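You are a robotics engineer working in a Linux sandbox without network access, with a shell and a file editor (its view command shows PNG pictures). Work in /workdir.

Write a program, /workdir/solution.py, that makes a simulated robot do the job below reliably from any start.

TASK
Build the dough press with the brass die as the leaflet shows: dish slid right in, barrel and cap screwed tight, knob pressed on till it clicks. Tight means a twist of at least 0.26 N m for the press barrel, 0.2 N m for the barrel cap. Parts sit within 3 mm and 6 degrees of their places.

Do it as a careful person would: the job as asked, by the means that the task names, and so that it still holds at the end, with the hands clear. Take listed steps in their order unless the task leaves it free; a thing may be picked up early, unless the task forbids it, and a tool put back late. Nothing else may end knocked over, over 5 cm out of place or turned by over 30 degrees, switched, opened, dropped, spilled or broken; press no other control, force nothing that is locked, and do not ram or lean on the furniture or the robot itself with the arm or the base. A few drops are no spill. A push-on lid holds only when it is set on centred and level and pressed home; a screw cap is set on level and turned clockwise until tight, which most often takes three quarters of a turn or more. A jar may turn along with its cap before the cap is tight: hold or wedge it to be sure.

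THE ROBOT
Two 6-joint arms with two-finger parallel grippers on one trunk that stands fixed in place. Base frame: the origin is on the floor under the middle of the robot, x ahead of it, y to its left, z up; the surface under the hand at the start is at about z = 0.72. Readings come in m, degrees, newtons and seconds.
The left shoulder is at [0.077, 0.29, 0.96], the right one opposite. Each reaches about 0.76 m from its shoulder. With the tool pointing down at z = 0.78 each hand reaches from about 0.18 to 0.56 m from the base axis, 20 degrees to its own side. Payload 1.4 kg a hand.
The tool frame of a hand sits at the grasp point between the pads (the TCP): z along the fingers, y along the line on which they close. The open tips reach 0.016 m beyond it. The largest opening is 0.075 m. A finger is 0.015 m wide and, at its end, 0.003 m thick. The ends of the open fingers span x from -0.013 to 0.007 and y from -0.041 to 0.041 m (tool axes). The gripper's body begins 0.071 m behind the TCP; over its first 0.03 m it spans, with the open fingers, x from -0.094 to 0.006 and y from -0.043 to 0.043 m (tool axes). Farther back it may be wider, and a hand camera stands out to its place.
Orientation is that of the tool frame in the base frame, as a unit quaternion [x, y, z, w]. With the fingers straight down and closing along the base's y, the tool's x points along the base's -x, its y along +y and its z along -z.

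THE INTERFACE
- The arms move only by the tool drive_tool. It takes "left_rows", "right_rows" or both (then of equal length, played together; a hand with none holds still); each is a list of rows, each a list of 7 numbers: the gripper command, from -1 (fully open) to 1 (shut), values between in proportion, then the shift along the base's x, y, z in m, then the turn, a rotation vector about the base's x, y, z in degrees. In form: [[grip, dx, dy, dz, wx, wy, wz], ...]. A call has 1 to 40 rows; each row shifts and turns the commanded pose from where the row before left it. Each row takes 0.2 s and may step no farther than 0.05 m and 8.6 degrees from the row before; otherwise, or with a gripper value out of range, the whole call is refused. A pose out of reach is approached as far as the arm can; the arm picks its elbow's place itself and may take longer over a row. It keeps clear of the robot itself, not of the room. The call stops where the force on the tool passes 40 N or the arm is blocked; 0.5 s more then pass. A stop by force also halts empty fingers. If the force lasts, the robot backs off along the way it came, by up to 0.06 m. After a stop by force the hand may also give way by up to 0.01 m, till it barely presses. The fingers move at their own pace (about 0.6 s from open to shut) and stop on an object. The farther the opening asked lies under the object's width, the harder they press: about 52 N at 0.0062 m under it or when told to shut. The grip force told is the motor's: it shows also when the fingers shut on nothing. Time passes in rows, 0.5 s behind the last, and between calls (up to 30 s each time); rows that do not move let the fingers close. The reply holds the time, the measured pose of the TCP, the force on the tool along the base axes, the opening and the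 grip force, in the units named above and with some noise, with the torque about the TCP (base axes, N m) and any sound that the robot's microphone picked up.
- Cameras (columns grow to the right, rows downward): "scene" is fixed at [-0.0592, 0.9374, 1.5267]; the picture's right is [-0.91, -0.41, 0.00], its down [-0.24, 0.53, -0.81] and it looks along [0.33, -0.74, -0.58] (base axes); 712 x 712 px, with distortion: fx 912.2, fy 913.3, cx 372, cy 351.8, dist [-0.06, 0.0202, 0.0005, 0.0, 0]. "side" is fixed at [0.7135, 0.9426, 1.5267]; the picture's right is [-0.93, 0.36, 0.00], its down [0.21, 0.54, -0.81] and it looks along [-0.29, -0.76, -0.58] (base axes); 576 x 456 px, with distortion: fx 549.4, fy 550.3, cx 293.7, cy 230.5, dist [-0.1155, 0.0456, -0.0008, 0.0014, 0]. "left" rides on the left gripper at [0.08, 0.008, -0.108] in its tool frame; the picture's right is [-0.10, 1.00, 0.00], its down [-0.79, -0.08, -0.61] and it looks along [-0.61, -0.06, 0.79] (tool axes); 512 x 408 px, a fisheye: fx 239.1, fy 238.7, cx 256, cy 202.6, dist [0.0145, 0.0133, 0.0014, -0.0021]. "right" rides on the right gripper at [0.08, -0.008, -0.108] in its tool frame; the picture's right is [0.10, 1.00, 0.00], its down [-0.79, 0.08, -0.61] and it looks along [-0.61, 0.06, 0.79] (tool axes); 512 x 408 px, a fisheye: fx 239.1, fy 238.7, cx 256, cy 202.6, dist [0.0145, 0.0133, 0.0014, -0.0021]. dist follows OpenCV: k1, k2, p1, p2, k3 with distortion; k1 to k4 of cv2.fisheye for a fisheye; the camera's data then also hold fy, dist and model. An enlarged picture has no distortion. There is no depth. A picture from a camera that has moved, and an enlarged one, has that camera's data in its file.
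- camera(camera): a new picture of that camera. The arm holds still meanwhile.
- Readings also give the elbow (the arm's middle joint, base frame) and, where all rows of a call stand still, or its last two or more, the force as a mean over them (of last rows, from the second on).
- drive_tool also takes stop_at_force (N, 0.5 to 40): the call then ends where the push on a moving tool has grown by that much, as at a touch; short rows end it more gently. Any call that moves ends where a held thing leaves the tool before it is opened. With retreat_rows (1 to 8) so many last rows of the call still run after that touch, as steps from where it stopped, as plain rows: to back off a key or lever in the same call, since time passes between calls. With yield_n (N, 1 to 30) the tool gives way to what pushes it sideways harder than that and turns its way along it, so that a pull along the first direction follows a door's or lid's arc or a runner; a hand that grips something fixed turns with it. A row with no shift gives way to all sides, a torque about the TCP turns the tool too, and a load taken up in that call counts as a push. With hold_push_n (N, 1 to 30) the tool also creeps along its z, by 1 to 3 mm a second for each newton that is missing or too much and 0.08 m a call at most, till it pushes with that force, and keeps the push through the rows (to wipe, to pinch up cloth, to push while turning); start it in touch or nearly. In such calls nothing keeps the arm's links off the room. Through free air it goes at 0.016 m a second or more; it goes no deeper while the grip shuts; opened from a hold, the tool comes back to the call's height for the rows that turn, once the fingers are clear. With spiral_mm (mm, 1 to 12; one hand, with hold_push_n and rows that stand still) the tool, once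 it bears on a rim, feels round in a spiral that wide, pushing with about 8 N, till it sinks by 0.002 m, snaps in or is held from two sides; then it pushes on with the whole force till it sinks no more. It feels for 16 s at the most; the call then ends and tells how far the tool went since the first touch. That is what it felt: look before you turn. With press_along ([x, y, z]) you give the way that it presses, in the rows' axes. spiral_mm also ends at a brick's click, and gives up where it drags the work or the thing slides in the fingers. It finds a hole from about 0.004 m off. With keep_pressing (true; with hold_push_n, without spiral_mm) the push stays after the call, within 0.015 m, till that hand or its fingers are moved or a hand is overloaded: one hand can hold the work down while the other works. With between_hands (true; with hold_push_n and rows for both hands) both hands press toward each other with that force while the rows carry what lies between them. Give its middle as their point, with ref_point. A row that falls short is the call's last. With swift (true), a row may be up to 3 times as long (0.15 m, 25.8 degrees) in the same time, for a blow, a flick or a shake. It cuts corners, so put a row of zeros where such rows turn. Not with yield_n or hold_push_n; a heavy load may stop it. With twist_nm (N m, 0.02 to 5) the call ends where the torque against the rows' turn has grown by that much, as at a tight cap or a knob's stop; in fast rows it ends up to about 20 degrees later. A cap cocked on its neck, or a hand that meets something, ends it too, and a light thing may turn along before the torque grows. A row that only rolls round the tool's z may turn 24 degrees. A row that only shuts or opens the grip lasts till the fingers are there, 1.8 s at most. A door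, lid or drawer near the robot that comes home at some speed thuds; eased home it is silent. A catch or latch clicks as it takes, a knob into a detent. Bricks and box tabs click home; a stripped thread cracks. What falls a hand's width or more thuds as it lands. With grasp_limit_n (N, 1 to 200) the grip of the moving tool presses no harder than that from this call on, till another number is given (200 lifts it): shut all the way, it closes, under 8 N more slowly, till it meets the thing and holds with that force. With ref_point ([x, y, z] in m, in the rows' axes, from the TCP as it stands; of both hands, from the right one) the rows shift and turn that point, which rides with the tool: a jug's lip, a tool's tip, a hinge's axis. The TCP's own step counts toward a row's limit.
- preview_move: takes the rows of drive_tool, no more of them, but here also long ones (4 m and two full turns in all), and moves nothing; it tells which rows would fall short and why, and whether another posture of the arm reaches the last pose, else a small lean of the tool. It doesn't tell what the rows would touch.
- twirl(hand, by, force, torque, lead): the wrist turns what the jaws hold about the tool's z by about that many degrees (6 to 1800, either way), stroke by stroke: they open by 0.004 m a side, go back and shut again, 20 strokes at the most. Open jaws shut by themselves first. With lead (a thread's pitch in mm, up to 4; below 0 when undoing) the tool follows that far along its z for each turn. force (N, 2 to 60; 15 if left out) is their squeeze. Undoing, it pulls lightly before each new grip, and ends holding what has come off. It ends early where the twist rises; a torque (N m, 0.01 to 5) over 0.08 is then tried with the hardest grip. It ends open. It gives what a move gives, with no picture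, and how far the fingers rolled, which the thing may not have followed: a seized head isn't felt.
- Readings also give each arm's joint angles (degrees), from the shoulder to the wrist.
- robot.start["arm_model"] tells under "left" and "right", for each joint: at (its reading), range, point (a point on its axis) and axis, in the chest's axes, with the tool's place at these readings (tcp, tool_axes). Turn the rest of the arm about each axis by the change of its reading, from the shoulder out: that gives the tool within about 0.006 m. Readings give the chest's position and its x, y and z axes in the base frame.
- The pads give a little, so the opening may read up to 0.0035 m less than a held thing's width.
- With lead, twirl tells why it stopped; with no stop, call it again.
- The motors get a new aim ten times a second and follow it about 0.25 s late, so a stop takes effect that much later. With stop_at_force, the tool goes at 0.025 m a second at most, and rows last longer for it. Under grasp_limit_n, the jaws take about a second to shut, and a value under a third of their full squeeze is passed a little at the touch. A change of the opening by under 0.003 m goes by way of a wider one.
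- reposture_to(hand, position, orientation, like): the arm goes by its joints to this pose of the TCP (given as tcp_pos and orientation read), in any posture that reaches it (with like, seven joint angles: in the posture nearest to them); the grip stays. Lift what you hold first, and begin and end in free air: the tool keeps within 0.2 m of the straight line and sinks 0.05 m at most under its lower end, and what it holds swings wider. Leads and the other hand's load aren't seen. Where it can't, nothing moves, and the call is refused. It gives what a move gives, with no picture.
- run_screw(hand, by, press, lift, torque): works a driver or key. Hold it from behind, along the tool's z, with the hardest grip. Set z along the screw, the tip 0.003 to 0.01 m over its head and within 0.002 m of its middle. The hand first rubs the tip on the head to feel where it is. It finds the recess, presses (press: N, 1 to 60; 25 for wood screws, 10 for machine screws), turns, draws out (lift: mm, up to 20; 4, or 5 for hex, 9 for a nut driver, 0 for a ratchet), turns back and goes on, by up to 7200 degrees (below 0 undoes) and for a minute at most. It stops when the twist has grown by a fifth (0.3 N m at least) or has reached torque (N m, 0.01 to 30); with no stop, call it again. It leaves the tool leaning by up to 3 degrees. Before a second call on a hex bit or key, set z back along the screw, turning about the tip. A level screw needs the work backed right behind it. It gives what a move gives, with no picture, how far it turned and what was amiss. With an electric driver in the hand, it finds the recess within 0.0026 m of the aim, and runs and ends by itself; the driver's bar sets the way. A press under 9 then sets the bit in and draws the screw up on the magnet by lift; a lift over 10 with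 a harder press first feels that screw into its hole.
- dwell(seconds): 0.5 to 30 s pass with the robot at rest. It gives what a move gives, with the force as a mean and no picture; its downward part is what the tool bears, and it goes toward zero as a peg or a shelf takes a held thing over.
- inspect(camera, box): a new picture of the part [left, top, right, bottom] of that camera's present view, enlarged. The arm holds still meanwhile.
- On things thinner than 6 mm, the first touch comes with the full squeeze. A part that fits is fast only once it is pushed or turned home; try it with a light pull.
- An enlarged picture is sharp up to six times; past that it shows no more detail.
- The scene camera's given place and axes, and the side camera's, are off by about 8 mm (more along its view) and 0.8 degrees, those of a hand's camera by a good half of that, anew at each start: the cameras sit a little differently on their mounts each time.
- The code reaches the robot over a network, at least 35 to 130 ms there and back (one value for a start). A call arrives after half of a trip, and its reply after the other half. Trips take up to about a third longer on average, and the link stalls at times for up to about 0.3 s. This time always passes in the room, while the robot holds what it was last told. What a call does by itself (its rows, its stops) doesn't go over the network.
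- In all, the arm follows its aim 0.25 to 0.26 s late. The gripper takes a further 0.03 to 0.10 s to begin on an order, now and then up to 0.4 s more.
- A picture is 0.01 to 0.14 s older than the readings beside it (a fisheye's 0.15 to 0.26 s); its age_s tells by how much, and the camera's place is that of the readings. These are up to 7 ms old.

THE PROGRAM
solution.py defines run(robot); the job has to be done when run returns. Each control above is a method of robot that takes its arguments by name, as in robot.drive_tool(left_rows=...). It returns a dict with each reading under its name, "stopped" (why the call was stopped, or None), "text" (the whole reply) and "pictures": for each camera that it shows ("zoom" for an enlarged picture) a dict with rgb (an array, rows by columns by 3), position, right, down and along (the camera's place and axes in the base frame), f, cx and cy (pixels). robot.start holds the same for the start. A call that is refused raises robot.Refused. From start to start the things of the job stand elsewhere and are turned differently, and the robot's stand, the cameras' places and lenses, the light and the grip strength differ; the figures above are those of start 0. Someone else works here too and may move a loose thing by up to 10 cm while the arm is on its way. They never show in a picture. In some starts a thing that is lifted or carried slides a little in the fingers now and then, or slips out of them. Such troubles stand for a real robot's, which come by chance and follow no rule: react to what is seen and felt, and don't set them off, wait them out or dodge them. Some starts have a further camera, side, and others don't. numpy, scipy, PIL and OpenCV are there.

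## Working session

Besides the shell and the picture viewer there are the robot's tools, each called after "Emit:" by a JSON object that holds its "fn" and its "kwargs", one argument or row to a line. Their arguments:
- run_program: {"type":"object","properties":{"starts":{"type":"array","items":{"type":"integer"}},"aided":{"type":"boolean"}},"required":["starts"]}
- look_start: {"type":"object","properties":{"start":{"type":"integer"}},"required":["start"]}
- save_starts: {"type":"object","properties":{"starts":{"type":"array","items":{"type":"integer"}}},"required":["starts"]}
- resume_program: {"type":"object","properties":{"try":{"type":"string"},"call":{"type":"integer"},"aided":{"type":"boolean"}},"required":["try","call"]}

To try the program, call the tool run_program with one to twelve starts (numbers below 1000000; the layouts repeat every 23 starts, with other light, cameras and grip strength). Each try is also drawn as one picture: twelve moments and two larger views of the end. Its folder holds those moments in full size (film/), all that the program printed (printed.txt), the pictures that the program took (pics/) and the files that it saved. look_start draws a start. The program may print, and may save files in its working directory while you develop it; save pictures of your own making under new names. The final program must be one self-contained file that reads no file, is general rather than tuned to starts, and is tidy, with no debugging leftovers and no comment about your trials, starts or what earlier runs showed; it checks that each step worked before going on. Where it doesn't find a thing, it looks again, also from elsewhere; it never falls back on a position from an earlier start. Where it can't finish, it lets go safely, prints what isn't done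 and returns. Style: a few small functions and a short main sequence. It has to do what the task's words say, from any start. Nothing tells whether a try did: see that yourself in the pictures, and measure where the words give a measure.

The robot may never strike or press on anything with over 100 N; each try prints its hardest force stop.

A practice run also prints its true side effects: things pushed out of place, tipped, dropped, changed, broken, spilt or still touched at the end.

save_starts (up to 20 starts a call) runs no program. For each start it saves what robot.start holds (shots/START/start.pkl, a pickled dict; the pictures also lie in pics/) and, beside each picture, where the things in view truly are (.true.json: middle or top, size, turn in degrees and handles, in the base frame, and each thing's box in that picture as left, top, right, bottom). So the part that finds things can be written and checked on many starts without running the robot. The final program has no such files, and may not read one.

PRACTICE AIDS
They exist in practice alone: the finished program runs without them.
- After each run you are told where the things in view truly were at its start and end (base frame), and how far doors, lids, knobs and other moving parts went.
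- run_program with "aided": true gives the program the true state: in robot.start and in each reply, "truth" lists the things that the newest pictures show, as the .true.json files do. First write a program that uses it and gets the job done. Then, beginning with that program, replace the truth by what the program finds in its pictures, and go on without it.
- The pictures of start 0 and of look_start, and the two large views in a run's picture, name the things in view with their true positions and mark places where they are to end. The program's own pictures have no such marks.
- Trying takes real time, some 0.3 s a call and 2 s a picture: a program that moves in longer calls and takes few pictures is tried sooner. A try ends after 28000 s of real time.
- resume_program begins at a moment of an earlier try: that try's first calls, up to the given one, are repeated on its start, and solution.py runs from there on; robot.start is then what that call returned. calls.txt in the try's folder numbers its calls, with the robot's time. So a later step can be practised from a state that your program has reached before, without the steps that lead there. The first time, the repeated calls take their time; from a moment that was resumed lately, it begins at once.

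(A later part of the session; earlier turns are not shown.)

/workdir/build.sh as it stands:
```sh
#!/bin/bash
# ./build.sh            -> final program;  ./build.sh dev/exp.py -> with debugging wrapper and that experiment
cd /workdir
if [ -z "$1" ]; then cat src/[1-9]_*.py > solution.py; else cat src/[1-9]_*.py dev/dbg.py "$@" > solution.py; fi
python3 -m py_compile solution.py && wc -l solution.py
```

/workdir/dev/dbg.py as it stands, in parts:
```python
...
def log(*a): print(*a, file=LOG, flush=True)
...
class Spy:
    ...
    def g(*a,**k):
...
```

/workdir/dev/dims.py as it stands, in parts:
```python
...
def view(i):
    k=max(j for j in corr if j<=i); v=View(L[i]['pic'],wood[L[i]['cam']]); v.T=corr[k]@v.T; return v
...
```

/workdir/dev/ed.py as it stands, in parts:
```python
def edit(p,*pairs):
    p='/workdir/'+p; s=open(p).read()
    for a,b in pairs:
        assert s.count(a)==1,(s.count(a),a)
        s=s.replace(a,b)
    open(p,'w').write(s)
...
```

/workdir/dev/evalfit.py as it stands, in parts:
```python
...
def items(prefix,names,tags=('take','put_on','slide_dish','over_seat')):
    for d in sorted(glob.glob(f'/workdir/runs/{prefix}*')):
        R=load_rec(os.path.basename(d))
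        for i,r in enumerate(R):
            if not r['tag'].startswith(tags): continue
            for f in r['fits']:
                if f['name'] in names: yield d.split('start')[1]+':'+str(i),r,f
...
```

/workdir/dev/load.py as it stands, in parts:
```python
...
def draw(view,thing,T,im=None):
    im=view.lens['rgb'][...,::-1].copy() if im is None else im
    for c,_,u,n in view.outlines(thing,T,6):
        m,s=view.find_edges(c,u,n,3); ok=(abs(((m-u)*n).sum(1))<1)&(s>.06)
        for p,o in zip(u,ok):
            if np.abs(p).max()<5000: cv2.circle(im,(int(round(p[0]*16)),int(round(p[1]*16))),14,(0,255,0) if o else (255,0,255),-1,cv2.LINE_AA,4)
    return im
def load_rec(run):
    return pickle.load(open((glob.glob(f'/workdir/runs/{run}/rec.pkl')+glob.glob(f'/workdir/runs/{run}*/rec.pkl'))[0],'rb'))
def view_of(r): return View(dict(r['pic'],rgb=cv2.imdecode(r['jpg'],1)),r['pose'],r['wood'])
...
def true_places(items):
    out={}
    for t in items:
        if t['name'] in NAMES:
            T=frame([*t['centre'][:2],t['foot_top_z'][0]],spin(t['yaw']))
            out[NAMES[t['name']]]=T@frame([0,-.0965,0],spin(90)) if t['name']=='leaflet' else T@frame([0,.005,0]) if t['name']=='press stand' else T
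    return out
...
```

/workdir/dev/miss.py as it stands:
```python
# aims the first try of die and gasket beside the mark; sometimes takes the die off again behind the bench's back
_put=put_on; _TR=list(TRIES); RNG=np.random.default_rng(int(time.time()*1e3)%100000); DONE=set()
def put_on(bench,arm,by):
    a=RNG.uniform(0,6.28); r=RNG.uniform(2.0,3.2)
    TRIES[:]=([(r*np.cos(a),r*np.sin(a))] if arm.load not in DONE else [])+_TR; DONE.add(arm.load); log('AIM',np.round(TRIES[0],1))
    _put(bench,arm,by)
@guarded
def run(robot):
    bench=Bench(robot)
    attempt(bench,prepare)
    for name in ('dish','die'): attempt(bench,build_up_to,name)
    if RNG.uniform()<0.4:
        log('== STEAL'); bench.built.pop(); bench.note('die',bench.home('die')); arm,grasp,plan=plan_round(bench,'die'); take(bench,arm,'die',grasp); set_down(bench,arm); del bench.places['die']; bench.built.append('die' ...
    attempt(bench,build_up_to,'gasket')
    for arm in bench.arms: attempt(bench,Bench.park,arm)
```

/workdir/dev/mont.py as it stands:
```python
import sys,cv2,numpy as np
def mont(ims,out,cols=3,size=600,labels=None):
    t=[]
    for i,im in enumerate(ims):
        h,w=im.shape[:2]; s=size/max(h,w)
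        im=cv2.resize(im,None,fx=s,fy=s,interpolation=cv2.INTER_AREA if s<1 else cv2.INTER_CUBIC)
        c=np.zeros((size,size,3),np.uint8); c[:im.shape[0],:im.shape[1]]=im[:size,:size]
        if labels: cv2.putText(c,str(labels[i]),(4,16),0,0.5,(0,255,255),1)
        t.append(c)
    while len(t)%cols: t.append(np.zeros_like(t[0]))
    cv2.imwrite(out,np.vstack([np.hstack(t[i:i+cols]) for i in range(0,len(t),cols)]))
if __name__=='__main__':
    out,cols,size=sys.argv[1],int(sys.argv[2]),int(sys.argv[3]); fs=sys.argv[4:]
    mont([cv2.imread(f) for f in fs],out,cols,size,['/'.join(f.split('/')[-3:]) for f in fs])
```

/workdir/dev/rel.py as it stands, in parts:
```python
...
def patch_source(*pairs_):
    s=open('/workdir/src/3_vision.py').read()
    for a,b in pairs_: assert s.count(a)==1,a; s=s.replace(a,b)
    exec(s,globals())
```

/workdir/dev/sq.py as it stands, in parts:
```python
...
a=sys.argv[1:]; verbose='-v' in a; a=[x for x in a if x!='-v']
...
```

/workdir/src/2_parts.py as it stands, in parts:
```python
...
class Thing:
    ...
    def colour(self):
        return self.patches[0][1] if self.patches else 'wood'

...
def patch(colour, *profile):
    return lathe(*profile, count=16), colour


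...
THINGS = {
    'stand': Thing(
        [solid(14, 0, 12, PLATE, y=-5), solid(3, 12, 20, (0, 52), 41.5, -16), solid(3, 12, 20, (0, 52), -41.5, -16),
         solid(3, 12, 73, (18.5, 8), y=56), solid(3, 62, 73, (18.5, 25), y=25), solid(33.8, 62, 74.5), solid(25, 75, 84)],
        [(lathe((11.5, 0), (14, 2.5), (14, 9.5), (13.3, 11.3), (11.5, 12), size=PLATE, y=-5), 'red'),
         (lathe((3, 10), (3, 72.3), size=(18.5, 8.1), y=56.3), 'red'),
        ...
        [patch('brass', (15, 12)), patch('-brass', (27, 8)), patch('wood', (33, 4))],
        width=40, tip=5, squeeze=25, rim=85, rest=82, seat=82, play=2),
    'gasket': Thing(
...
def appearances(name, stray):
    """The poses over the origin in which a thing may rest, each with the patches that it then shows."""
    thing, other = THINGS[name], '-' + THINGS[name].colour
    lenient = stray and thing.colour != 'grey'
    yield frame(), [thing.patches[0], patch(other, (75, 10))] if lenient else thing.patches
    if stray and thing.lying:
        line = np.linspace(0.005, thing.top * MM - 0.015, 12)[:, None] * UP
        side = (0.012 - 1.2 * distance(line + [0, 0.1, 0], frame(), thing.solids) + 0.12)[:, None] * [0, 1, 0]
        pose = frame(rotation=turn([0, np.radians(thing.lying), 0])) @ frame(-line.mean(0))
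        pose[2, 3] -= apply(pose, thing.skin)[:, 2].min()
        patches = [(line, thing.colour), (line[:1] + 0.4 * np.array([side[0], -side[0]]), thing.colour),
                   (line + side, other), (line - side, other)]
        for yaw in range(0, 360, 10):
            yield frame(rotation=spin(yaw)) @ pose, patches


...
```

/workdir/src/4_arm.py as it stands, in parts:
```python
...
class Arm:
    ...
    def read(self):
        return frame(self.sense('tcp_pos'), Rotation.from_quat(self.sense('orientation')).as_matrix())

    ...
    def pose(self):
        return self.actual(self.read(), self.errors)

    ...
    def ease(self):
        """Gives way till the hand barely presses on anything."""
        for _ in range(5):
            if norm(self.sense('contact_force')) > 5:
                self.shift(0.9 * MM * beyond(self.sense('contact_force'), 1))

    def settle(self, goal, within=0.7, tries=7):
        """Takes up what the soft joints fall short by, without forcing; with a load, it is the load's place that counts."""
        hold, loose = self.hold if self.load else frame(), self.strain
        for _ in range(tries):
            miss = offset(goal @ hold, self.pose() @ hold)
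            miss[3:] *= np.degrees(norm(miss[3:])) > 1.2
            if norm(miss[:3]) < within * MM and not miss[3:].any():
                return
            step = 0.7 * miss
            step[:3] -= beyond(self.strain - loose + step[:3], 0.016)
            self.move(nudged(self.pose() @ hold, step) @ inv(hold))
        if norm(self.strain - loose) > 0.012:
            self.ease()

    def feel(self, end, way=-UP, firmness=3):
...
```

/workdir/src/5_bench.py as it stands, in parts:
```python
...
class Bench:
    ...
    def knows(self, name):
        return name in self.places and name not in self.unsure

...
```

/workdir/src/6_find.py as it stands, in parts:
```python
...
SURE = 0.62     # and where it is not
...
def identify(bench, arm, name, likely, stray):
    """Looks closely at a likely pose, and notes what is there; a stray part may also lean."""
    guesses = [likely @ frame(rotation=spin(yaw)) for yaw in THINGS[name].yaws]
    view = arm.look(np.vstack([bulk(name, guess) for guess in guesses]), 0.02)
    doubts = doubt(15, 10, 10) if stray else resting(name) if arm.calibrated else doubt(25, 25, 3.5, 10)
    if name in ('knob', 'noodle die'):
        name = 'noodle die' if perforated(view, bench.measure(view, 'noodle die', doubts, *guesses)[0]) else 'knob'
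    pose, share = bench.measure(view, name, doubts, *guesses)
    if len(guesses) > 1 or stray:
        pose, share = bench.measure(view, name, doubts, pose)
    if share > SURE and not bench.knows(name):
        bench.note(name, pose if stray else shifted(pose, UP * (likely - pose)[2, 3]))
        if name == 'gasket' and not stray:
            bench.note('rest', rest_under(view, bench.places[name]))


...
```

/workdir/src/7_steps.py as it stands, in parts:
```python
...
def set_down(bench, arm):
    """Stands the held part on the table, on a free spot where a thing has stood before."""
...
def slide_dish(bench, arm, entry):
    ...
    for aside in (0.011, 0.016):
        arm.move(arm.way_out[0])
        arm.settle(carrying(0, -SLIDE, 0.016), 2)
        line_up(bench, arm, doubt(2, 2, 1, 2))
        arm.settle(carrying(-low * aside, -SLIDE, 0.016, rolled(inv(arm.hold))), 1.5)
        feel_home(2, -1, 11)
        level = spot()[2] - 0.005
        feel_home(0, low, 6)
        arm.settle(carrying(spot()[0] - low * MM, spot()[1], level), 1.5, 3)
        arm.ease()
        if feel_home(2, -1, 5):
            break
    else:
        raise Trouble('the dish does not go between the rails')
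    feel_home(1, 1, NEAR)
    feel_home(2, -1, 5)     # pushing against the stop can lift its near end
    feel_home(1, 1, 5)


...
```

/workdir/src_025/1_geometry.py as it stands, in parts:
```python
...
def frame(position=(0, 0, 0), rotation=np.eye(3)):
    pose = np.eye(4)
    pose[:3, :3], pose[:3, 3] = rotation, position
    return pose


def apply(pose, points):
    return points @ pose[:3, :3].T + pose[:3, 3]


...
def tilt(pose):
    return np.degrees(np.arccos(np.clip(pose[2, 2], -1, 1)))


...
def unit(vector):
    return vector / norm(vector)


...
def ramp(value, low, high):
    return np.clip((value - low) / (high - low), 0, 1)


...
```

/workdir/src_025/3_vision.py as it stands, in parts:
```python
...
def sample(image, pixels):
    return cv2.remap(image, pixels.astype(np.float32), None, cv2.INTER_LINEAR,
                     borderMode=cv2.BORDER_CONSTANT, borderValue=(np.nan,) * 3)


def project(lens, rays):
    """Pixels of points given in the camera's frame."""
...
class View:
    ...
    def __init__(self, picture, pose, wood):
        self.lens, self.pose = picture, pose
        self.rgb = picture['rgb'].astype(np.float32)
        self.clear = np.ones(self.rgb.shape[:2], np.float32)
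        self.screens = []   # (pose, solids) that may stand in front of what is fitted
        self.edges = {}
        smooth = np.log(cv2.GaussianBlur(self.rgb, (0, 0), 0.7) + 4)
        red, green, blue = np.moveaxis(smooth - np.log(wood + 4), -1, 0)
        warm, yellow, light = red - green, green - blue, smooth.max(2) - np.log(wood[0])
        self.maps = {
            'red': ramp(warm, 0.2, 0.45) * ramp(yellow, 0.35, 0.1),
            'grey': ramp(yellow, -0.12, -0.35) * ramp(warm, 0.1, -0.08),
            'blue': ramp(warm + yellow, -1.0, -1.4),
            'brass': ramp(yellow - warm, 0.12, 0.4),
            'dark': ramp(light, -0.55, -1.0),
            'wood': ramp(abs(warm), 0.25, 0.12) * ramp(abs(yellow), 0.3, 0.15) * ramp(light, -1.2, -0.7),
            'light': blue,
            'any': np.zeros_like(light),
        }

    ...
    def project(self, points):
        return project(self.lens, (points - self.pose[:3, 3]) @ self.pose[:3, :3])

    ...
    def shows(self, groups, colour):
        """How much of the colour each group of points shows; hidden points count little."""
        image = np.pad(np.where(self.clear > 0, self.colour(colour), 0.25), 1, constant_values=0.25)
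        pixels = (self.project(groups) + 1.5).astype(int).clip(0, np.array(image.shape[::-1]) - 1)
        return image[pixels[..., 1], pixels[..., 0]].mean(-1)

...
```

View /tmp/a.png

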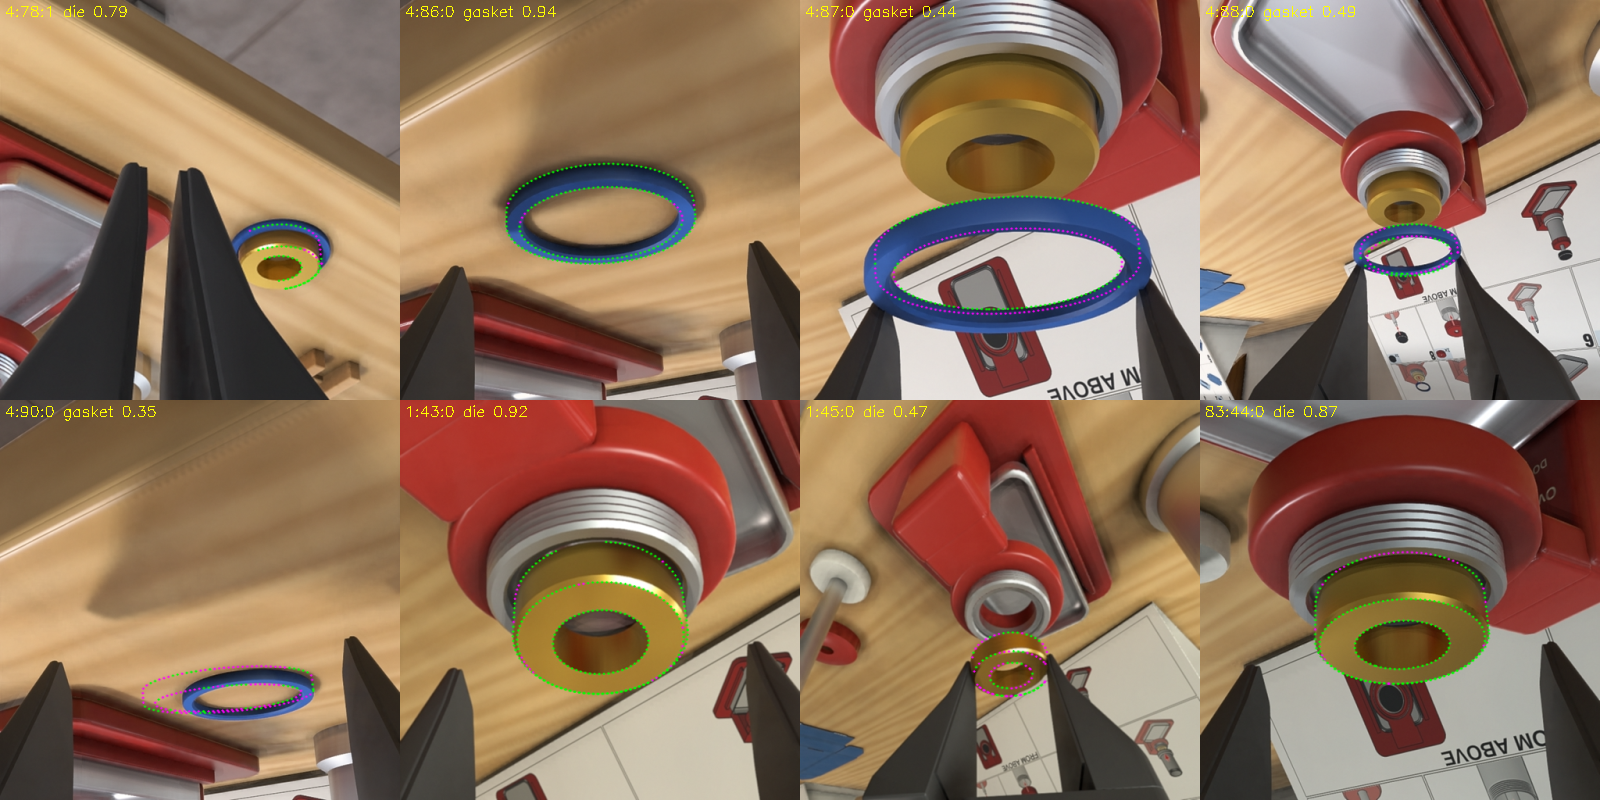

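```bash
cd /workdir && python3 dev/sq.py 026_start4 "CHECKPOINT die call 287>not where it was" 12 | cut -c1-250; python3 - <<'E'
import re,glob,collections
S=collections.defaultdict(list)
for f in glob.glob('/workdir/runs/02[12356]_start*/log.txt'):
    t=open(f).read()
    for m in re.finditer(r'== put_on\n(.*?)\n== over_seat (\w+)(.*?)-> (\S+)',t,re.S):
        L=re.findall(r'LOWERED (\S+)',m[1])
        if L and 'TROUBLE' not in m[1]: S[m[2],m[4]=='inf'].append(float(L[-1]))
for k,v in sorted(S.items()): v.sort(); print(k,len(v),v[:3],'..',v[len(v)//2],'..',v[-7:])
E
```

```text
TROUBLE the gasket is not where it was
== clear_hands
== over_seat gasket <91 gasket .00 e[32.3 -104 85.6]> <91 gasket .00 e[32.6 -103.7 85.2]> <91 gasket .00 e[32.1 -104.2 85.8]>; -> inf
== survey ['gasket'] <93 gasket .00 e[75.4 -186.3 -0.3]> <93 gasket .00 e[75.4 -186.3 -0.3]> <94 gasket .00 e[161 -30 -0.2]> <94 gasket .00 e[160.9 -29.9 -0.2]> <95 gasket .00 e[106.7 -210.8 -0.9]> <95 gasket .00 e[106.7 -210.8 -0.9]>
== survey ['gasket'] <97 gasket .00 e[79.2 -184.2 -1.2]> <97 gasket .00 e[79.3 -184.2 -1.5]> <98 gasket .00 e[115.1 -211.1 -0.7]> <98 gasket .00 e[114.1 -212 -0.6]> <99 gasket .00 e[153 -197.3 -0.9]> <99 gasket .00 e[153 -197.3 -0.9]>
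== survey ['gasket'] <101 gasket .00 e[79.8 65.2 -0.3]> <101 gasket .00 e[80.2 66.6 -0.2]> <102 gasket .00 e[127.8 55.4 -0.6]> <102 gasket .00 e[129.1 58 1.1]> <103 gasket .00 e[-281.1 187.8 -0.9]> <103 gasket .00 e[-281.1 187.8 -0.9]>
== survey ['gasket'] <105 gasket .25 e[76.2 -553.8 12.4]> <105 gasket .40 e[95.3 -582.6 34.9]> <106 gasket .37 e[110.7 -591.2 21.6]> <106 gasket .67 e[95.3 -603.8 16]>
== plan_round gasket; cost gasket 13.8; -> ['right', 'lean 60 yaw -18', 50]
== take gasket <107 gasket .73 e[108.3 -608.1 15.7]>
#350 r n8 p [598,-519,774] F [-2.3,0.8,1.0] T [-0.05,-0.02,0.03] gap 72.7 0.1 right hand out of reach,approached as far as the arm can: row 3 (row 3: the arm is stretched; short by 0
#351 r n4 p [597,-519,773] F [2.8,-1.2,-0.1] T [0.04,0.07,-0.02] gap 72.7 0.1 right hand out of reach,approached as far as the arm can: row 1 (row 1: the arm is stretched; short by 0
#353 r n5 p [597,-519,776] F [1.6,0.3,-0.2] T [0.05,0.03,-0.01] gap 72.7 0.1 right hand out of reach,approached as far as the arm can: row 1 (row 1: the arm is stretched; short by 0.
('barrel', False) 35 [-1.3, -1.2, -1.1] .. -0.6 .. [-0.2, -0.2, -0.1, -0.1, 0.0, 0.1, 0.1]
('cap', False) 30 [-1.3, -1.3, -1.3] .. -0.6 .. [-0.3, -0.3, -0.2, -0.1, 0.0, 2.5, 4.0]
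('die', False) 48 [-1.1, -1.0, -1.0] .. -0.2 .. [0.7, 0.7, 0.8, 0.9, 0.9, 0.9, 1.2]
('die', True) 5 [-0.8, 1.2, 1.8] .. 1.8 .. [-0.8, 1.2, 1.8, 1.8, 2.0]
('gasket', False) 42 [-6.2, -4.0, -3.7] .. 1.7 .. [3.0, 3.1, 3.2, 3.2, 3.4, 3.4, 3.8]
('gasket', True) 1 [1.8] .. 1.8 .. [1.8]
('knob', False) 30 [-0.0, 0.1, 0.2] .. 0.6 .. [0.9, 0.9, 0.9, 0.9, 1.0, 1.3, 1.4]
('plunger', False) 30 [-0.2, -0.2, -0.1] .. 0.3 .. [0.5, 0.6, 0.6, 0.6, 0.8, 1.4, 1.7]
('plunger', True) 7 [-11.9, -10.4, -10.3] .. -10.3 .. [-11.9, -10.4, -10.3, -10.3, -10.3, -10.2, -10.0]
```

```bash
cd /workdir && cat > /tmp/t.py <<'E'
exec(open('/workdir/dev/load.py').read())
R=load_rec('026_start4'); ims=[];lab=[]
for i in (92,96,100):
    v=view_of(R[i]); im=v.lens['rgb'][...,::-1].copy(); u=v.project(np.array([[.532,.074,.722]]))[0]; cv2.circle(im,tuple(int(x) for x in u),20,(0,255,0),1); ims.append(im); lab.append(str(i))
for i,j in ((106,1),(107,0),(108,0)):
    r=R[i]; f=r['fits'][j]; v=view_of(r); ims.append(draw(v,THINGS['gasket'],f['out'][0])); lab.append(f"{i} {f['out'][1]:.2f}")
mont(ims,'/tmp/a.png',3,500,lab)
E
python3 /tmp/t.py; python3 dev/sq.py 026_start4 "CHECKPOINT die call 287>not where it was>lean 60" 40 | grep -v "^#" | cut -c1-200 | head -20
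```

```text
== plan_round gasket; cost gasket 13.8; -> ['right', 'lean 60 yaw -18', 50]
== take gasket <107 gasket .73 e[108.3 -608.1 15.7]>
TROUBLE the gasket has been moved
== clear_hands
== plan_round gasket; cost gasket 112.3
TROUBLE no hand can get at the gasket
== clear_hands
== over_seat gasket <109 gasket .00 e[32.1 -103.9 86.1]> <109 gasket .00 e[31.9 -104.1 86.4]> <109 gasket .00 e[32.4 -103.8 85.8]>; -> inf
== survey ['gasket'] <111 gasket .18 e[83.9 -562 6.4]> <111 gasket .19 e[87.8 -562.1 6.3]> <112 gasket .20 e[145.2 -607 -2.5]> <112 gasket .19 e[145.1 -606 -1.3]> <113 gasket .17 e[103.8 -618.7 4.2]> 
== survey ['gasket'] <115 gasket .00 e[73.2 -180.2 -1.1]> <115 gasket .00 e[72.5 -181 -1.1]> <116 gasket .00 e[108.6 -208.5 -0.6]> <116 gasket .00 e[110 -206.3 -0.7]> <117 gasket .00 e[121.3 -255.3 6.
== survey ['gasket'] <119 gasket .00 e[82.1 62.6 -0.8]> <119 gasket .00 e[81.9 62.4 -0.5]> <120 gasket .00 e[143 -43.4 17.3]> <120 gasket .00 e[143.1 -45.4 17.7]> <121 gasket .00 e[-278.1 189.1 -1]> <
== survey ['gasket'] <123 gasket .27 e[77.8 -556.1 10.9]> <123 gasket .32 e[96 -581.5 32.8]> <124 gasket .27 e[109.1 -585 20.3]> <124 gasket .70 e[96.6 -603.3 17.1]>
== plan_round gasket; cost gasket 13.7; -> ['right', 'lean 60 yaw -18', 50]
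== take gasket <125 gasket .71 e[105.3 -606 17.8]>
TROUBLE the gasket has been moved
== clear_hands
== plan_round gasket; cost gasket 112.5
TROUBLE no hand can get at the gasket
== clear_hands
Traceback (most recent call last):
```

View /tmp/a.png

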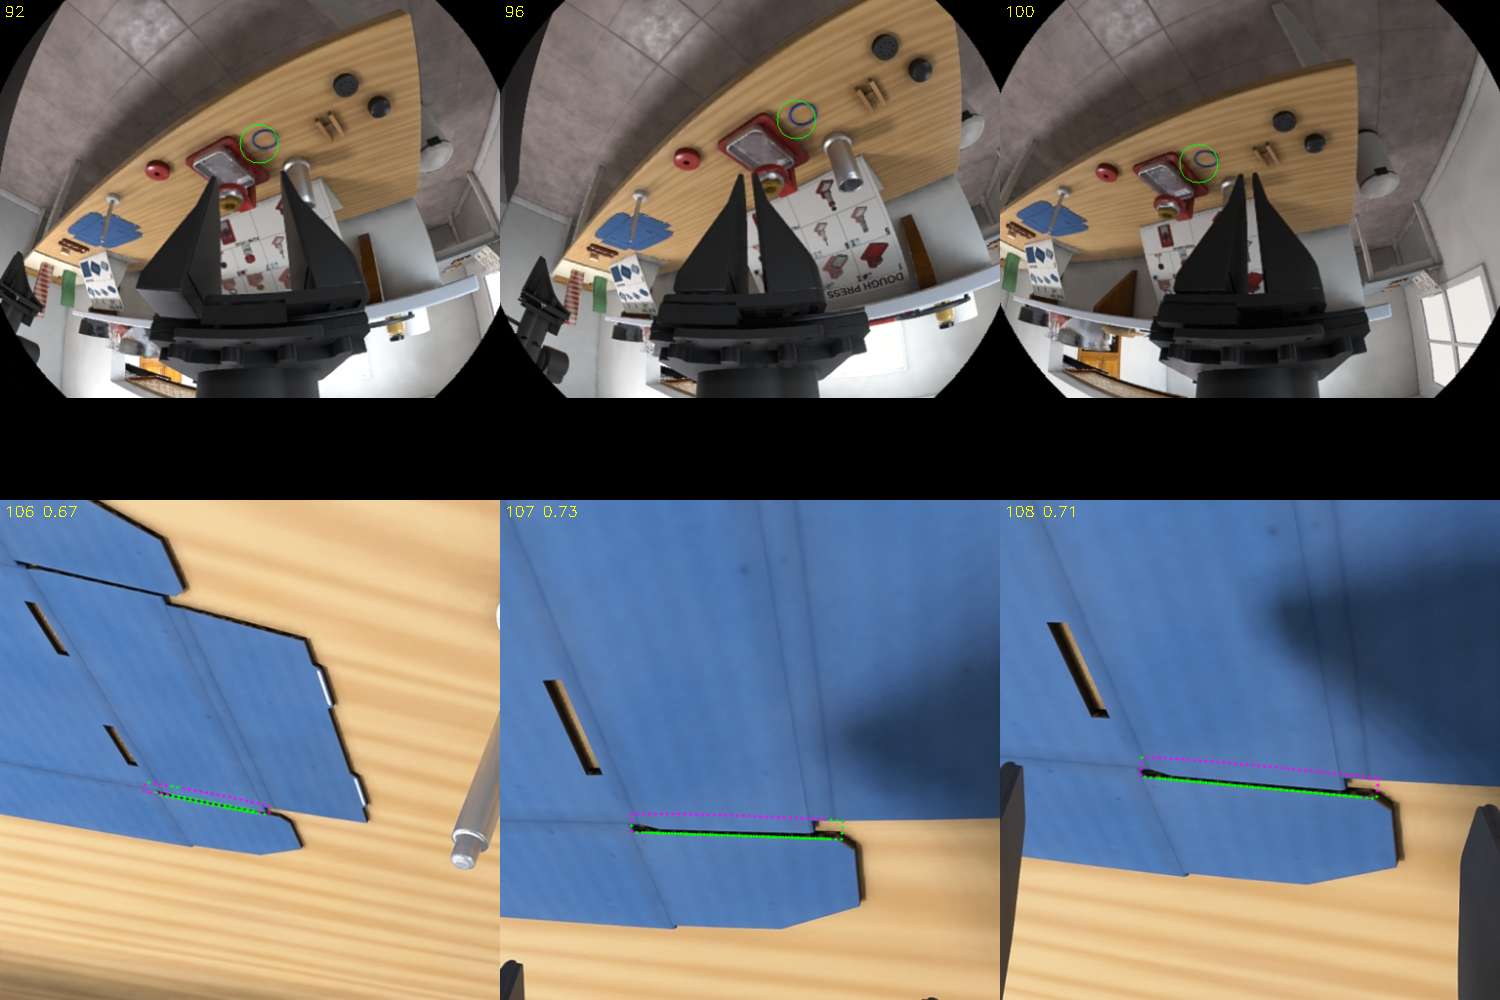

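```bash
cd /workdir && cat > /tmp/t.py <<'E'
exec(open('/workdir/dev/load.py').read())
R=load_rec('026_start4')
for i in (92,96,100,114,118):
    v=view_of(R[i]); g=np.array([.527,.074,.72])+np.array(list(product(np.arange(-.02,.02,.003),np.arange(-.02,.02,.003),[0])))
    pts,c=THINGS['gasket'].patches[0]; s=v.shows(g[:,None]+pts,c); b=g[s.argmax()]
    sm=np.log(cv2.GaussianBlur(v.rgb,(0,0),.7)+4)-np.log(R[i]['wood']+4); u=v.project(b+pts); x=sample(sm,u[None])[0]
    print(i,s.max().round(2),b,'warm+yellow',np.sort(x[:,0]-x[:,2]).round(1))
for i,j in ((106,0),(106,1),(124,0),(124,1)): print(tilt(R[i]['fits'][j]['out'][0]))
# on the rest, in the first survey
for d in sorted(glob.glob('/workdir/runs/02[56]_start*/rec.pkl')):
    R=pickle.load(open(d,'rb')); out=[]
    for r in R[:40]:
        if r['tag'].startswith('survey') and r['pic'].get('model')=='fisheye' and 'gasket' in r['truth']:
            v=view_of(r); g=np.array([*r['truth']['gasket']['centre'][:2],.732])+np.array(list(product(np.arange(-.03,.03,.003),np.arange(-.03,.03,.003),[0])))
            out.append(float(v.shows(g[:,None]+pts,c).max().round(2)))
    print(d.split('/')[-2][9:],out[1:],end='; ')
E
python3 /tmp/t.py; ls dev
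```

```text
92 0.0 [0.51 0.05 0.72] warm+yellow [-0.7 -0.5 -0.3 -0.2 -0.  -0.  -0.   0.   0.   0.   0.3  0.4  0.5  0.6  0.6  0.7]
96 0.0 [0.53 0.09 0.72] warm+yellow [-0.9 -0.8 -0.8 -0.8 -0.6 -0.5 -0.5 -0.4 -0.4 -0.4 -0.3 -0.2 -0.2 -0.2 -0.2 -0.1]
100 0.0 [0.51 0.05 0.72] warm+yellow [-0.8 -0.7 -0.4 -0.1 -0.   0.   0.   0.1  0.1  0.1  0.1  0.2  0.3  0.4  0.4  0.5]
114 0.0 [0.52 0.09 0.72] warm+yellow [-0.9 -0.9 -0.8 -0.7 -0.7 -0.6 -0.4 -0.4 -0.4 -0.3 -0.3 -0.3 -0.1 -0.1 -0.1 -0.1]
118 0.0 [0.51 0.05 0.72] warm+yellow [-0.8 -0.8 -0.4 -0.2 -0.   0.   0.   0.   0.1  0.2  0.3  0.4  0.4  0.5  0.5  0.5]
16.064440300528226
34.36768810424111
11.160744503949033
33.99548675143283
109 [0.25, 0.8999999761581421, 0.009999999776482582]; 116 [0.46000000834465027, 0.17000000178813934, 0.0]; 75 [0.30000001192092896, 0.1599999964237213, 0.029999999329447746, 0.44999998807907104]; 78 [0.33000001311302185, 0.3400000035762787, 0.0]; 82 [0.25, 0.49000000953674316]; 83 [0.41999998688697815, 0.14000000059604645, 0.0]; 85 [0.7099999785423279]; 87 [0.25, 0.6299999952316284]; 88 [0.6100000143051147, 0.3799999952316284, 0.0]; 89 [0.5, 0.5400000214576721, 0.019999999552965164]; 90 [0.5, 0.3400000035762787, 0.0]; 91 [0.6399999856948853, 0.3400000035762787, 0.0]; 1 [0.25, 0.10000000149011612, 0.0]; 17 [0.25, 0.7900000214576721, 0.009999999776482582]; 3 [0.25, 0.5899999737739563, 0.0]; 4 [0.27000001072883606, 0.03999999910593033, 0.0]; 83 [0.3799999952316284, 0.09000000357627869, 0.0]; 87 [0.25, 0.6299999952316284]; 89 [0.4399999976158142, 0.5400000214576721, 0.009999999776482582]; 90 [0.5600000023841858]; bad.py
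base0.py
common.py
dbg.py
dims.py
dims2.py
dims3.py
dishgap.py
dishlog.py
dishonly.py
dishv.py
drop.py
e1.py
e2.py
e3.py
e4.py
e5.py
e6.py
e7.py
e8.py
e9.py
ed.py
errmodel.py
errmodel2.py
evalfit.py
feelf.py
fit0.py
full.py
load.py
loose.py
meas.py
miss.py
mont.py
one.py
plans.py
posefit.py
poses.pkl
puton.py
rel.py
scale.py
seat.py
show.py
showlog.py
sq.py
standfit.py
surv.py
t.py
tips.py
tips2.py
tr.sh
twist.py
vis.py
vtest.py
```

```bash
cd /workdir && cat > /tmp/t.py <<'E'
exec(open('/workdir/dev/load.py').read())
pats={'blue':THINGS['gasket'].patches,'faint':[patch('grey',(23,3)),patch('wood',(13,3)),patch('wood',(33,3))],'faint2':[patch('grey',(23,3)),patch('-grey',(13,3)),patch('-grey',(33,3))]}
res={k:[] for k in pats}
for d in sorted(glob.glob('/workdir/runs/02[356]_start*/rec.pkl')):
    R=pickle.load(open(d,'rb'))
    for i,r in enumerate(R):
        if r['tag'].startswith('survey') and r['pic'].get('model')=='fisheye' and 'gasket' in r['truth'] and i>5:
            t=r['truth']['gasket']; c=np.array([*t['centre'][:2],t['foot_top_z'][0]]); v=view_of(r)
            ray=apply(inv(v.pose),c); u=v.project(c[None])[0]
            if t['centre'][2]>.74 or norm(ray)>.55 or u[1]>165 or u[1]<10: continue
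            span=np.arange(-.27,.27,.003); g=c+np.array(list(product(span,span,[0])))
            for k,P in pats.items():
                sp,sc=g,np.ones(len(g))
                for pts,col in P:
                    sc=sc*v.shows(sp[:,None]+pts,col); sp,sc=sp[sc>.03],sc[sc>.03]
                near=norm(sp-c,axis=1)<.035
                res[k].append((t['centre'][2]<.73,sc[near].max(initial=0),sc[~near].max(initial=0)))
for k,v in res.items():
    v=np.array(v)
    for on in (0,1):
        w=v[v[:,0]==on]; print(k,'table' if on else 'rest',len(w),'true',np.percentile(w[:,1],[0,10,25,50,90]),'false',np.percentile(w[:,2],[50,90,100]),'wins',np.mean((w[:,1]>w[:,2])&(w[:,1]>.07)).round(2))
E
python3 /tmp/t.py
```

```text
blue rest 51 true [0.   0.11 0.25 0.45 0.69] false [0.12 0.16 0.18] wins 0.94
blue table 152 true [0.   0.   0.   0.12 0.3 ] false [0.08 0.12 0.15] wins 0.54
faint rest 51 true [0.22 0.83 0.91 0.95 1.  ] false [0.49 0.55 0.58] wins 0.92
faint table 152 true [0.06 0.12 0.14 0.18 0.35] false [0.46 0.52 0.55] wins 0.16
faint2 rest 51 true [0.38 0.97 1.   1.   1.  ] false [0.49 0.54 0.57] wins 0.98
faint2 table 152 true [0.17 0.24 0.45 0.66 1.  ] false [0.46 0.5  0.54] wins 0.82
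```

```bash
cd /workdir && cat > /tmp/t.py <<'E'
exec(open('/workdir/dev/load.py').read())
pats={'blue':THINGS['gasket'].patches,'faint2':[patch('grey',(23,3)),patch('-grey',(13,3)),patch('-grey',(33,3))],'hat':[patch('hat',(23,3)),patch('-hat',(13,3)),patch('-hat',(33,3))],'hat2':[patch('hat',(23,3)),patch('hat',(23,3)),patch('-hat',(13,3),(33,3))],'hat3':[patch('hat',(23,3)),patch('-hat',(33,3))]}
res={k:[] for k in pats}
for d in sorted(glob.glob('/workdir/runs/0[12][0-9]_start*/rec.pkl')):
    if d.split('/')[-2] in('026_start87','026_start17','026_start3') or d.split('/')[-2][:3]<'020': continue
    R=pickle.load(open(d,'rb'))
    for i,r in enumerate(R):
        if r['tag'].startswith('survey') and r['pic'].get('model')=='fisheye' and 'gasket' in r['truth'] and i>5:
            t=r['truth']['gasket']; c=np.array([*t['centre'][:2],t['foot_top_z'][0]]); v=view_of(r)
            if norm(np.subtract(t['centre'],r['truth']['die']['centre']))<.02: continue
            ray=apply(inv(v.pose),c); u=v.project(c[None])[0]
            if t['centre'][2]>.76 or norm(ray)>.55 or u[1]>165 or u[1]<10: continue
            sm=np.log(cv2.GaussianBlur(v.rgb,(0,0),.7)+4); v.maps['hat']=ramp(cv2.morphologyEx(sm[...,2]-sm[...,0],cv2.MORPH_TOPHAT,np.ones((7,7))),.12,.35)
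            span=np.arange(-.27,.27,.003); g=c+np.array(list(product(span,span,[0])))
            for k,P in pats.items():
                sp,sc=g,np.ones(len(g))
                for pts,col in P:
                    sc=sc*v.shows(sp[:,None]+pts,col); sp,sc=sp[sc>.03],sc[sc>.03]
                near=norm(sp-c,axis=1)<.035
                res[k].append((t['centre'][2]<.73,sc[near].max(initial=0),sc[~near].max(initial=0)))
            if t['centre'][2]<.73: print(d.split('/')[-2],i,t['centre'],[np.round(res[k][-1][1:],2).tolist() for k in pats])
for k,v in res.items():
    v=np.array(v)
    for on in (0,1):
        w=v[v[:,0]==on]; print(k,'table' if on else 'rest',len(w),'true',np.percentile(w[:,1],[0,10,25,50,90]),'false',np.percentile(w[:,2],[50,90,100]),'wins',np.mean((w[:,1]>w[:,2])&(w[:,1]>.07)).round(2))
E
python3 /tmp/t.py | tail -32
```

```text
025_start83 70 [0.456, 0.143, 0.729] [[0.19, 0.12], [0.88, 0.52], [0.76, 0.55], [0.8, 0.31], [0.78, 0.56]]
025_start83 76 [0.444, 0.15, 0.728] [[0.0, 0.06], [0.95, 0.42], [0.92, 0.49], [0.95, 0.25], [0.93, 0.51]]
025_start83 80 [0.444, 0.15, 0.728] [[0.06, 0.06], [0.91, 0.54], [0.9, 0.57], [0.93, 0.32], [0.9, 0.57]]
025_start83 84 [0.444, 0.15, 0.728] [[0.28, 0.09], [1.0, 0.51], [0.99, 0.52], [0.99, 0.28], [0.99, 0.53]]
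026_start4 92 [0.532, 0.074, 0.722] [[0.0, 0.06], [1.0, 0.34], [1.0, 0.43], [1.0, 0.4], [1.0, 0.6]]
026_start4 96 [0.532, 0.074, 0.722] [[0.0, 0.06], [1.0, 0.45], [1.0, 0.49], [1.0, 0.38], [1.0, 0.58]]
026_start4 114 [0.532, 0.074, 0.722] [[0.0, 0.06], [1.0, 0.44], [1.0, 0.48], [1.0, 0.44], [1.0, 0.67]]
026_start4 118 [0.532, 0.074, 0.722] [[0.0, 0.06], [1.0, 0.29], [1.0, 0.3], [1.0, 0.38], [1.0, 0.46]]
026_start89 51 [0.446, 0.125, 0.722] [[0.0, 0.06], [1.0, 0.43], [1.0, 0.45], [1.0, 0.21], [1.0, 0.46]]
026_start89 55 [0.446, 0.125, 0.722] [[0.16, 0.06], [1.0, 0.47], [1.0, 0.42], [1.0, 0.18], [1.0, 0.42]]
026_start89 59 [0.446, 0.125, 0.722] [[0.0, 0.06], [1.0, 0.49], [1.0, 0.51], [1.0, 0.57], [1.0, 0.51]]
026_start89 73 [0.447, 0.121, 0.722] [[0.0, 0.06], [1.0, 0.5], [1.0, 0.5], [1.0, 0.32], [1.0, 0.56]]
026_start89 77 [0.447, 0.121, 0.722] [[0.2, 0.06], [1.0, 0.44], [1.0, 0.46], [1.0, 0.35], [1.0, 0.52]]
blue rest 178 true [0.   0.1  0.21 0.4  0.67] false [0.12 0.16 0.18] wins 0.94
blue table 13 true [0.  0.  0.  0.  0.2] false [0.06 0.09 0.12] wins 0.31
faint2 rest 178 true [0.   0.18 0.23 1.   1.  ] false [0.49 0.53 0.58] wins 0.61
faint2 table 13 true [0.88 0.91 1.   1.   1.  ] false [0.45 0.52 0.54] wins 1.0
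hat rest 178 true [0.   0.4  0.69 1.   1.  ] false [0.46 0.53 0.59] wins 0.92
hat table 13 true [0.76 0.91 0.99 1.   1.  ] false [0.49 0.54 0.57] wins 1.0
hat2 rest 178 true [0.   0.26 0.6  1.   1.  ] false [0.38 0.56 0.67] wins 0.84
hat2 table 13 true [0.8  0.94 0.99 1.   1.  ] false [0.32 0.44 0.57] wins 1.0
hat3 rest 178 true [0.06 0.52 0.7  1.   1.  ] false [0.53 0.67 0.74] wins 0.85
hat3 table 13 true [0.78 0.91 0.99 1.   1.  ] false [0.53 0.6  0.67] wins 1.0
```

```bash
cd /workdir && cat > /tmp/e.py <<'E'
exec(open('/workdir/dev/ed.py').read())
edit('src/3_vision.py',
("""            'brass': ramp""","""            'bluer': ramp(cv2.morphologyEx(-warm - yellow, cv2.MORPH_TOPHAT, np.ones((7, 7))), 0.12, 0.35),
            'brass': ramp"""),
('''        """How much of the colour each group of points shows; hidden points count little."""
        image = np.pad(np.where(self.clear > 0, self.colour(colour), 0.25), 1, constant_values=0.25)
''','''        """How much of the colour each group of points shows; hidden points pass a little for background."""
        hidden = 0.25 if colour == 'wood' or colour[0] == '-' else 0
        image = np.pad(np.where(self.clear > 0, self.colour(colour), hidden), 1, constant_values=hidden)
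'''))
edit('src/2_parts.py',
("""    if stray and thing.lying:
""","""    if name == 'gasket':    # from afar its thin ring may be only a little bluer than what it lies on
        yield frame(), [patch('bluer', (23, 3))] * 2 + [patch('-bluer', (13, 3)), patch('-bluer', (33, 3))]
    if stray and thing.lying:
"""),
("rim=85, rest=82, seat=82, play=2)","rim=85, rest=82, seat=82, play=1.1)"))
edit('src/6_find.py',
("""    if share > SURE and not bench.knows(name):
""","""    edge_on = abs(unit((pose - view.pose)[:3, 3]) @ pose[:3, 2]) < 0.2 and not THINGS[name].lying
    if share > SURE and not edge_on and not bench.knows(name):
"""))
edit('src/4_arm.py',
("""        if norm(self.strain - loose) > 0.012:
            self.ease()
""","""        self.ease()
"""))
edit('src/7_steps.py',
("""level), 1.5, 3)
        arm.ease()
""","""level), 1.5, 3)
"""))
edit('dev/miss.py',("set_down(bench,arm); del","O=bench.origins; bench.origins={'a':O['dish'],'b':O['die']+[-.01,.06,0]*np.array([1,1,1])} if arm.side=='right' else {'a':O['die']+[-.055,-.02,0]}; set_down(bench,arm); bench.origins=O; del"))
E
python3 /tmp/e.py; sed -n '/def settle/,/def spread/p' src/4_arm.py; cat dev/drop.py; cat dev/surv.py | head -30
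```

```text
    def settle(self, goal, within=0.7, tries=7):
        """Takes up what the soft joints fall short by, without forcing; with a load, it is the load's place that counts."""
        hold, loose = self.hold if self.load else frame(), self.strain
        for _ in range(tries):
            miss = offset(goal @ hold, self.pose() @ hold)
            miss[3:] *= np.degrees(norm(miss[3:])) > 1.2
            if norm(miss[:3]) < within * MM and not miss[3:].any():
                return
            step = 0.7 * miss
            step[:3] -= beyond(self.strain - loose + step[:3], 0.016)
            self.move(nudged(self.pose() @ hold, step) @ inv(hold))
        self.ease()

    def feel(self, end, way=-UP, firmness=3):
        """Takes the held part along a line in short steps, till so many of them get it no farther or it snaps home.
        Then eases off, and tells how many millimetres the part is short of the line's end."""
        short, strains, loose = [], [self.strain], self.strain
        while len(short) <= firmness or short[-1 - firmness] - short[-1] > firmness / 2 and short[-1] > -10:
            aside = 0.7 * beyond(across(end - self.held()[:3, 3], way), 0.2 * MM)
            aside -= beyond(across(self.strain - loose, way) + aside, 0.01)
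            if self.shift(STEP * MM * way + aside):
                raise Trouble(f'the {self.side} hand has met something')
            short.append((end - self.held()[:3, 3]) @ way / MM)
            strains.append(self.strain)
            strained = (self.strain - loose) @ way > (firmness + 2.5) * STEP * MM
            if strained or -self.sense('contact_force') @ way > 5 * firmness or 'snap' in self.heard:
                break
        pushed = way * max((self.strain - strains[-1 - firmness:][0]) @ way - 0.002, 0)
        self.shift(-pushed - beyond(across(self.strain - loose, way), 0.004))
        self.ease()
        self.check_grip()
        return short[-1]

    def spread(self, opening):
# deliberately opens the hand somewhere on a carry, to try the recovery
_travel=Bench.travel; TODO=[None]
def _drop_travel(bench,arm,goal):
    if TODO[0] is None:
        rng=np.random.default_rng(int(arm.lens['rgb'].sum())); TODO[0]={n:rng.uniform(.05,.95) for n in PARTS if rng.random()<DROPS.get(n,0)}; log('DROPS',TODO[0])
    if arm.load not in TODO[0]: return _travel(bench,arm,goal)
    poses=along([arm.pose(),*bench.way(arm,goal)],0.03); aims=[arm.reading(p) for p in poses]; k=int(TODO[0].pop(arm.load)*len(poses)); log('DROPPING',arm.load,(poses[min(k,len(poses)-1)][:3,3]*1e3).round())
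    steps=[offset(a,l) for l,a in zip(aims,aims[1:])]+[STILL]*3; g=1-2*min(arm.opening+.012,OPEN)/OPEN
    arm.state=arm.robot.drive_tool(**{arm.side+'_rows':[[1. if i<k else float(g),*map(float,s[:3]),*map(float,np.degrees(s[3:]))] for i,s in enumerate(steps[:40])]})
    arm.state=arm.robot.drive_tool(**{arm.side+'_rows':[[1.,0,0,0,0,0,0]]*4})
    arm.check_grip()
Bench.travel=_drop_travel
DROPS=dict(dish=.25,die=.3,gasket=.3,barrel=1,plunger=1,cap=.5,knob=.7)
@guarded
def run(robot): _run(robot)
# shares of true and false finds in the surveys
exec(open('/workdir/dev/load.py').read())
from collections import defaultdict
T=defaultdict(list);F=defaultdict(list)
for pre in sys.argv[1:]:
  for d in sorted(glob.glob(f'/workdir/runs/{pre}*')):
    for i,r in enumerate(load_rec(os.path.basename(d))):
        if not r['tag'].startswith('survey') or not r['fits']: continue
        f=max(r['fits'][-1:],key=lambda f:f['out'][1]); n=f['name'].replace('press','stand'); t=r['truth'].get(n)
        ok=t and norm(np.subtract(t['centre'][:2],f['out'][0][:2,3]))<(.05 if n=='stand' else .02)
        (T if ok else F)[n].append((round(f['out'][1]*100),d.split('start')[1]+':'+str(i)))
for n in T: print(n,len(T[n]),'true low',' '.join(f'{s}@{k}' for s,k in sorted(T[n])[:4]),'| false high',len(F[n]),' '.join(f'{s}@{k}' for s,k in sorted(F[n])[::-1][:3]))
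```

```bash
cd /workdir && ./build.sh dev/full.py && cp -r src src_027
```

```text
1567 solution.py
```

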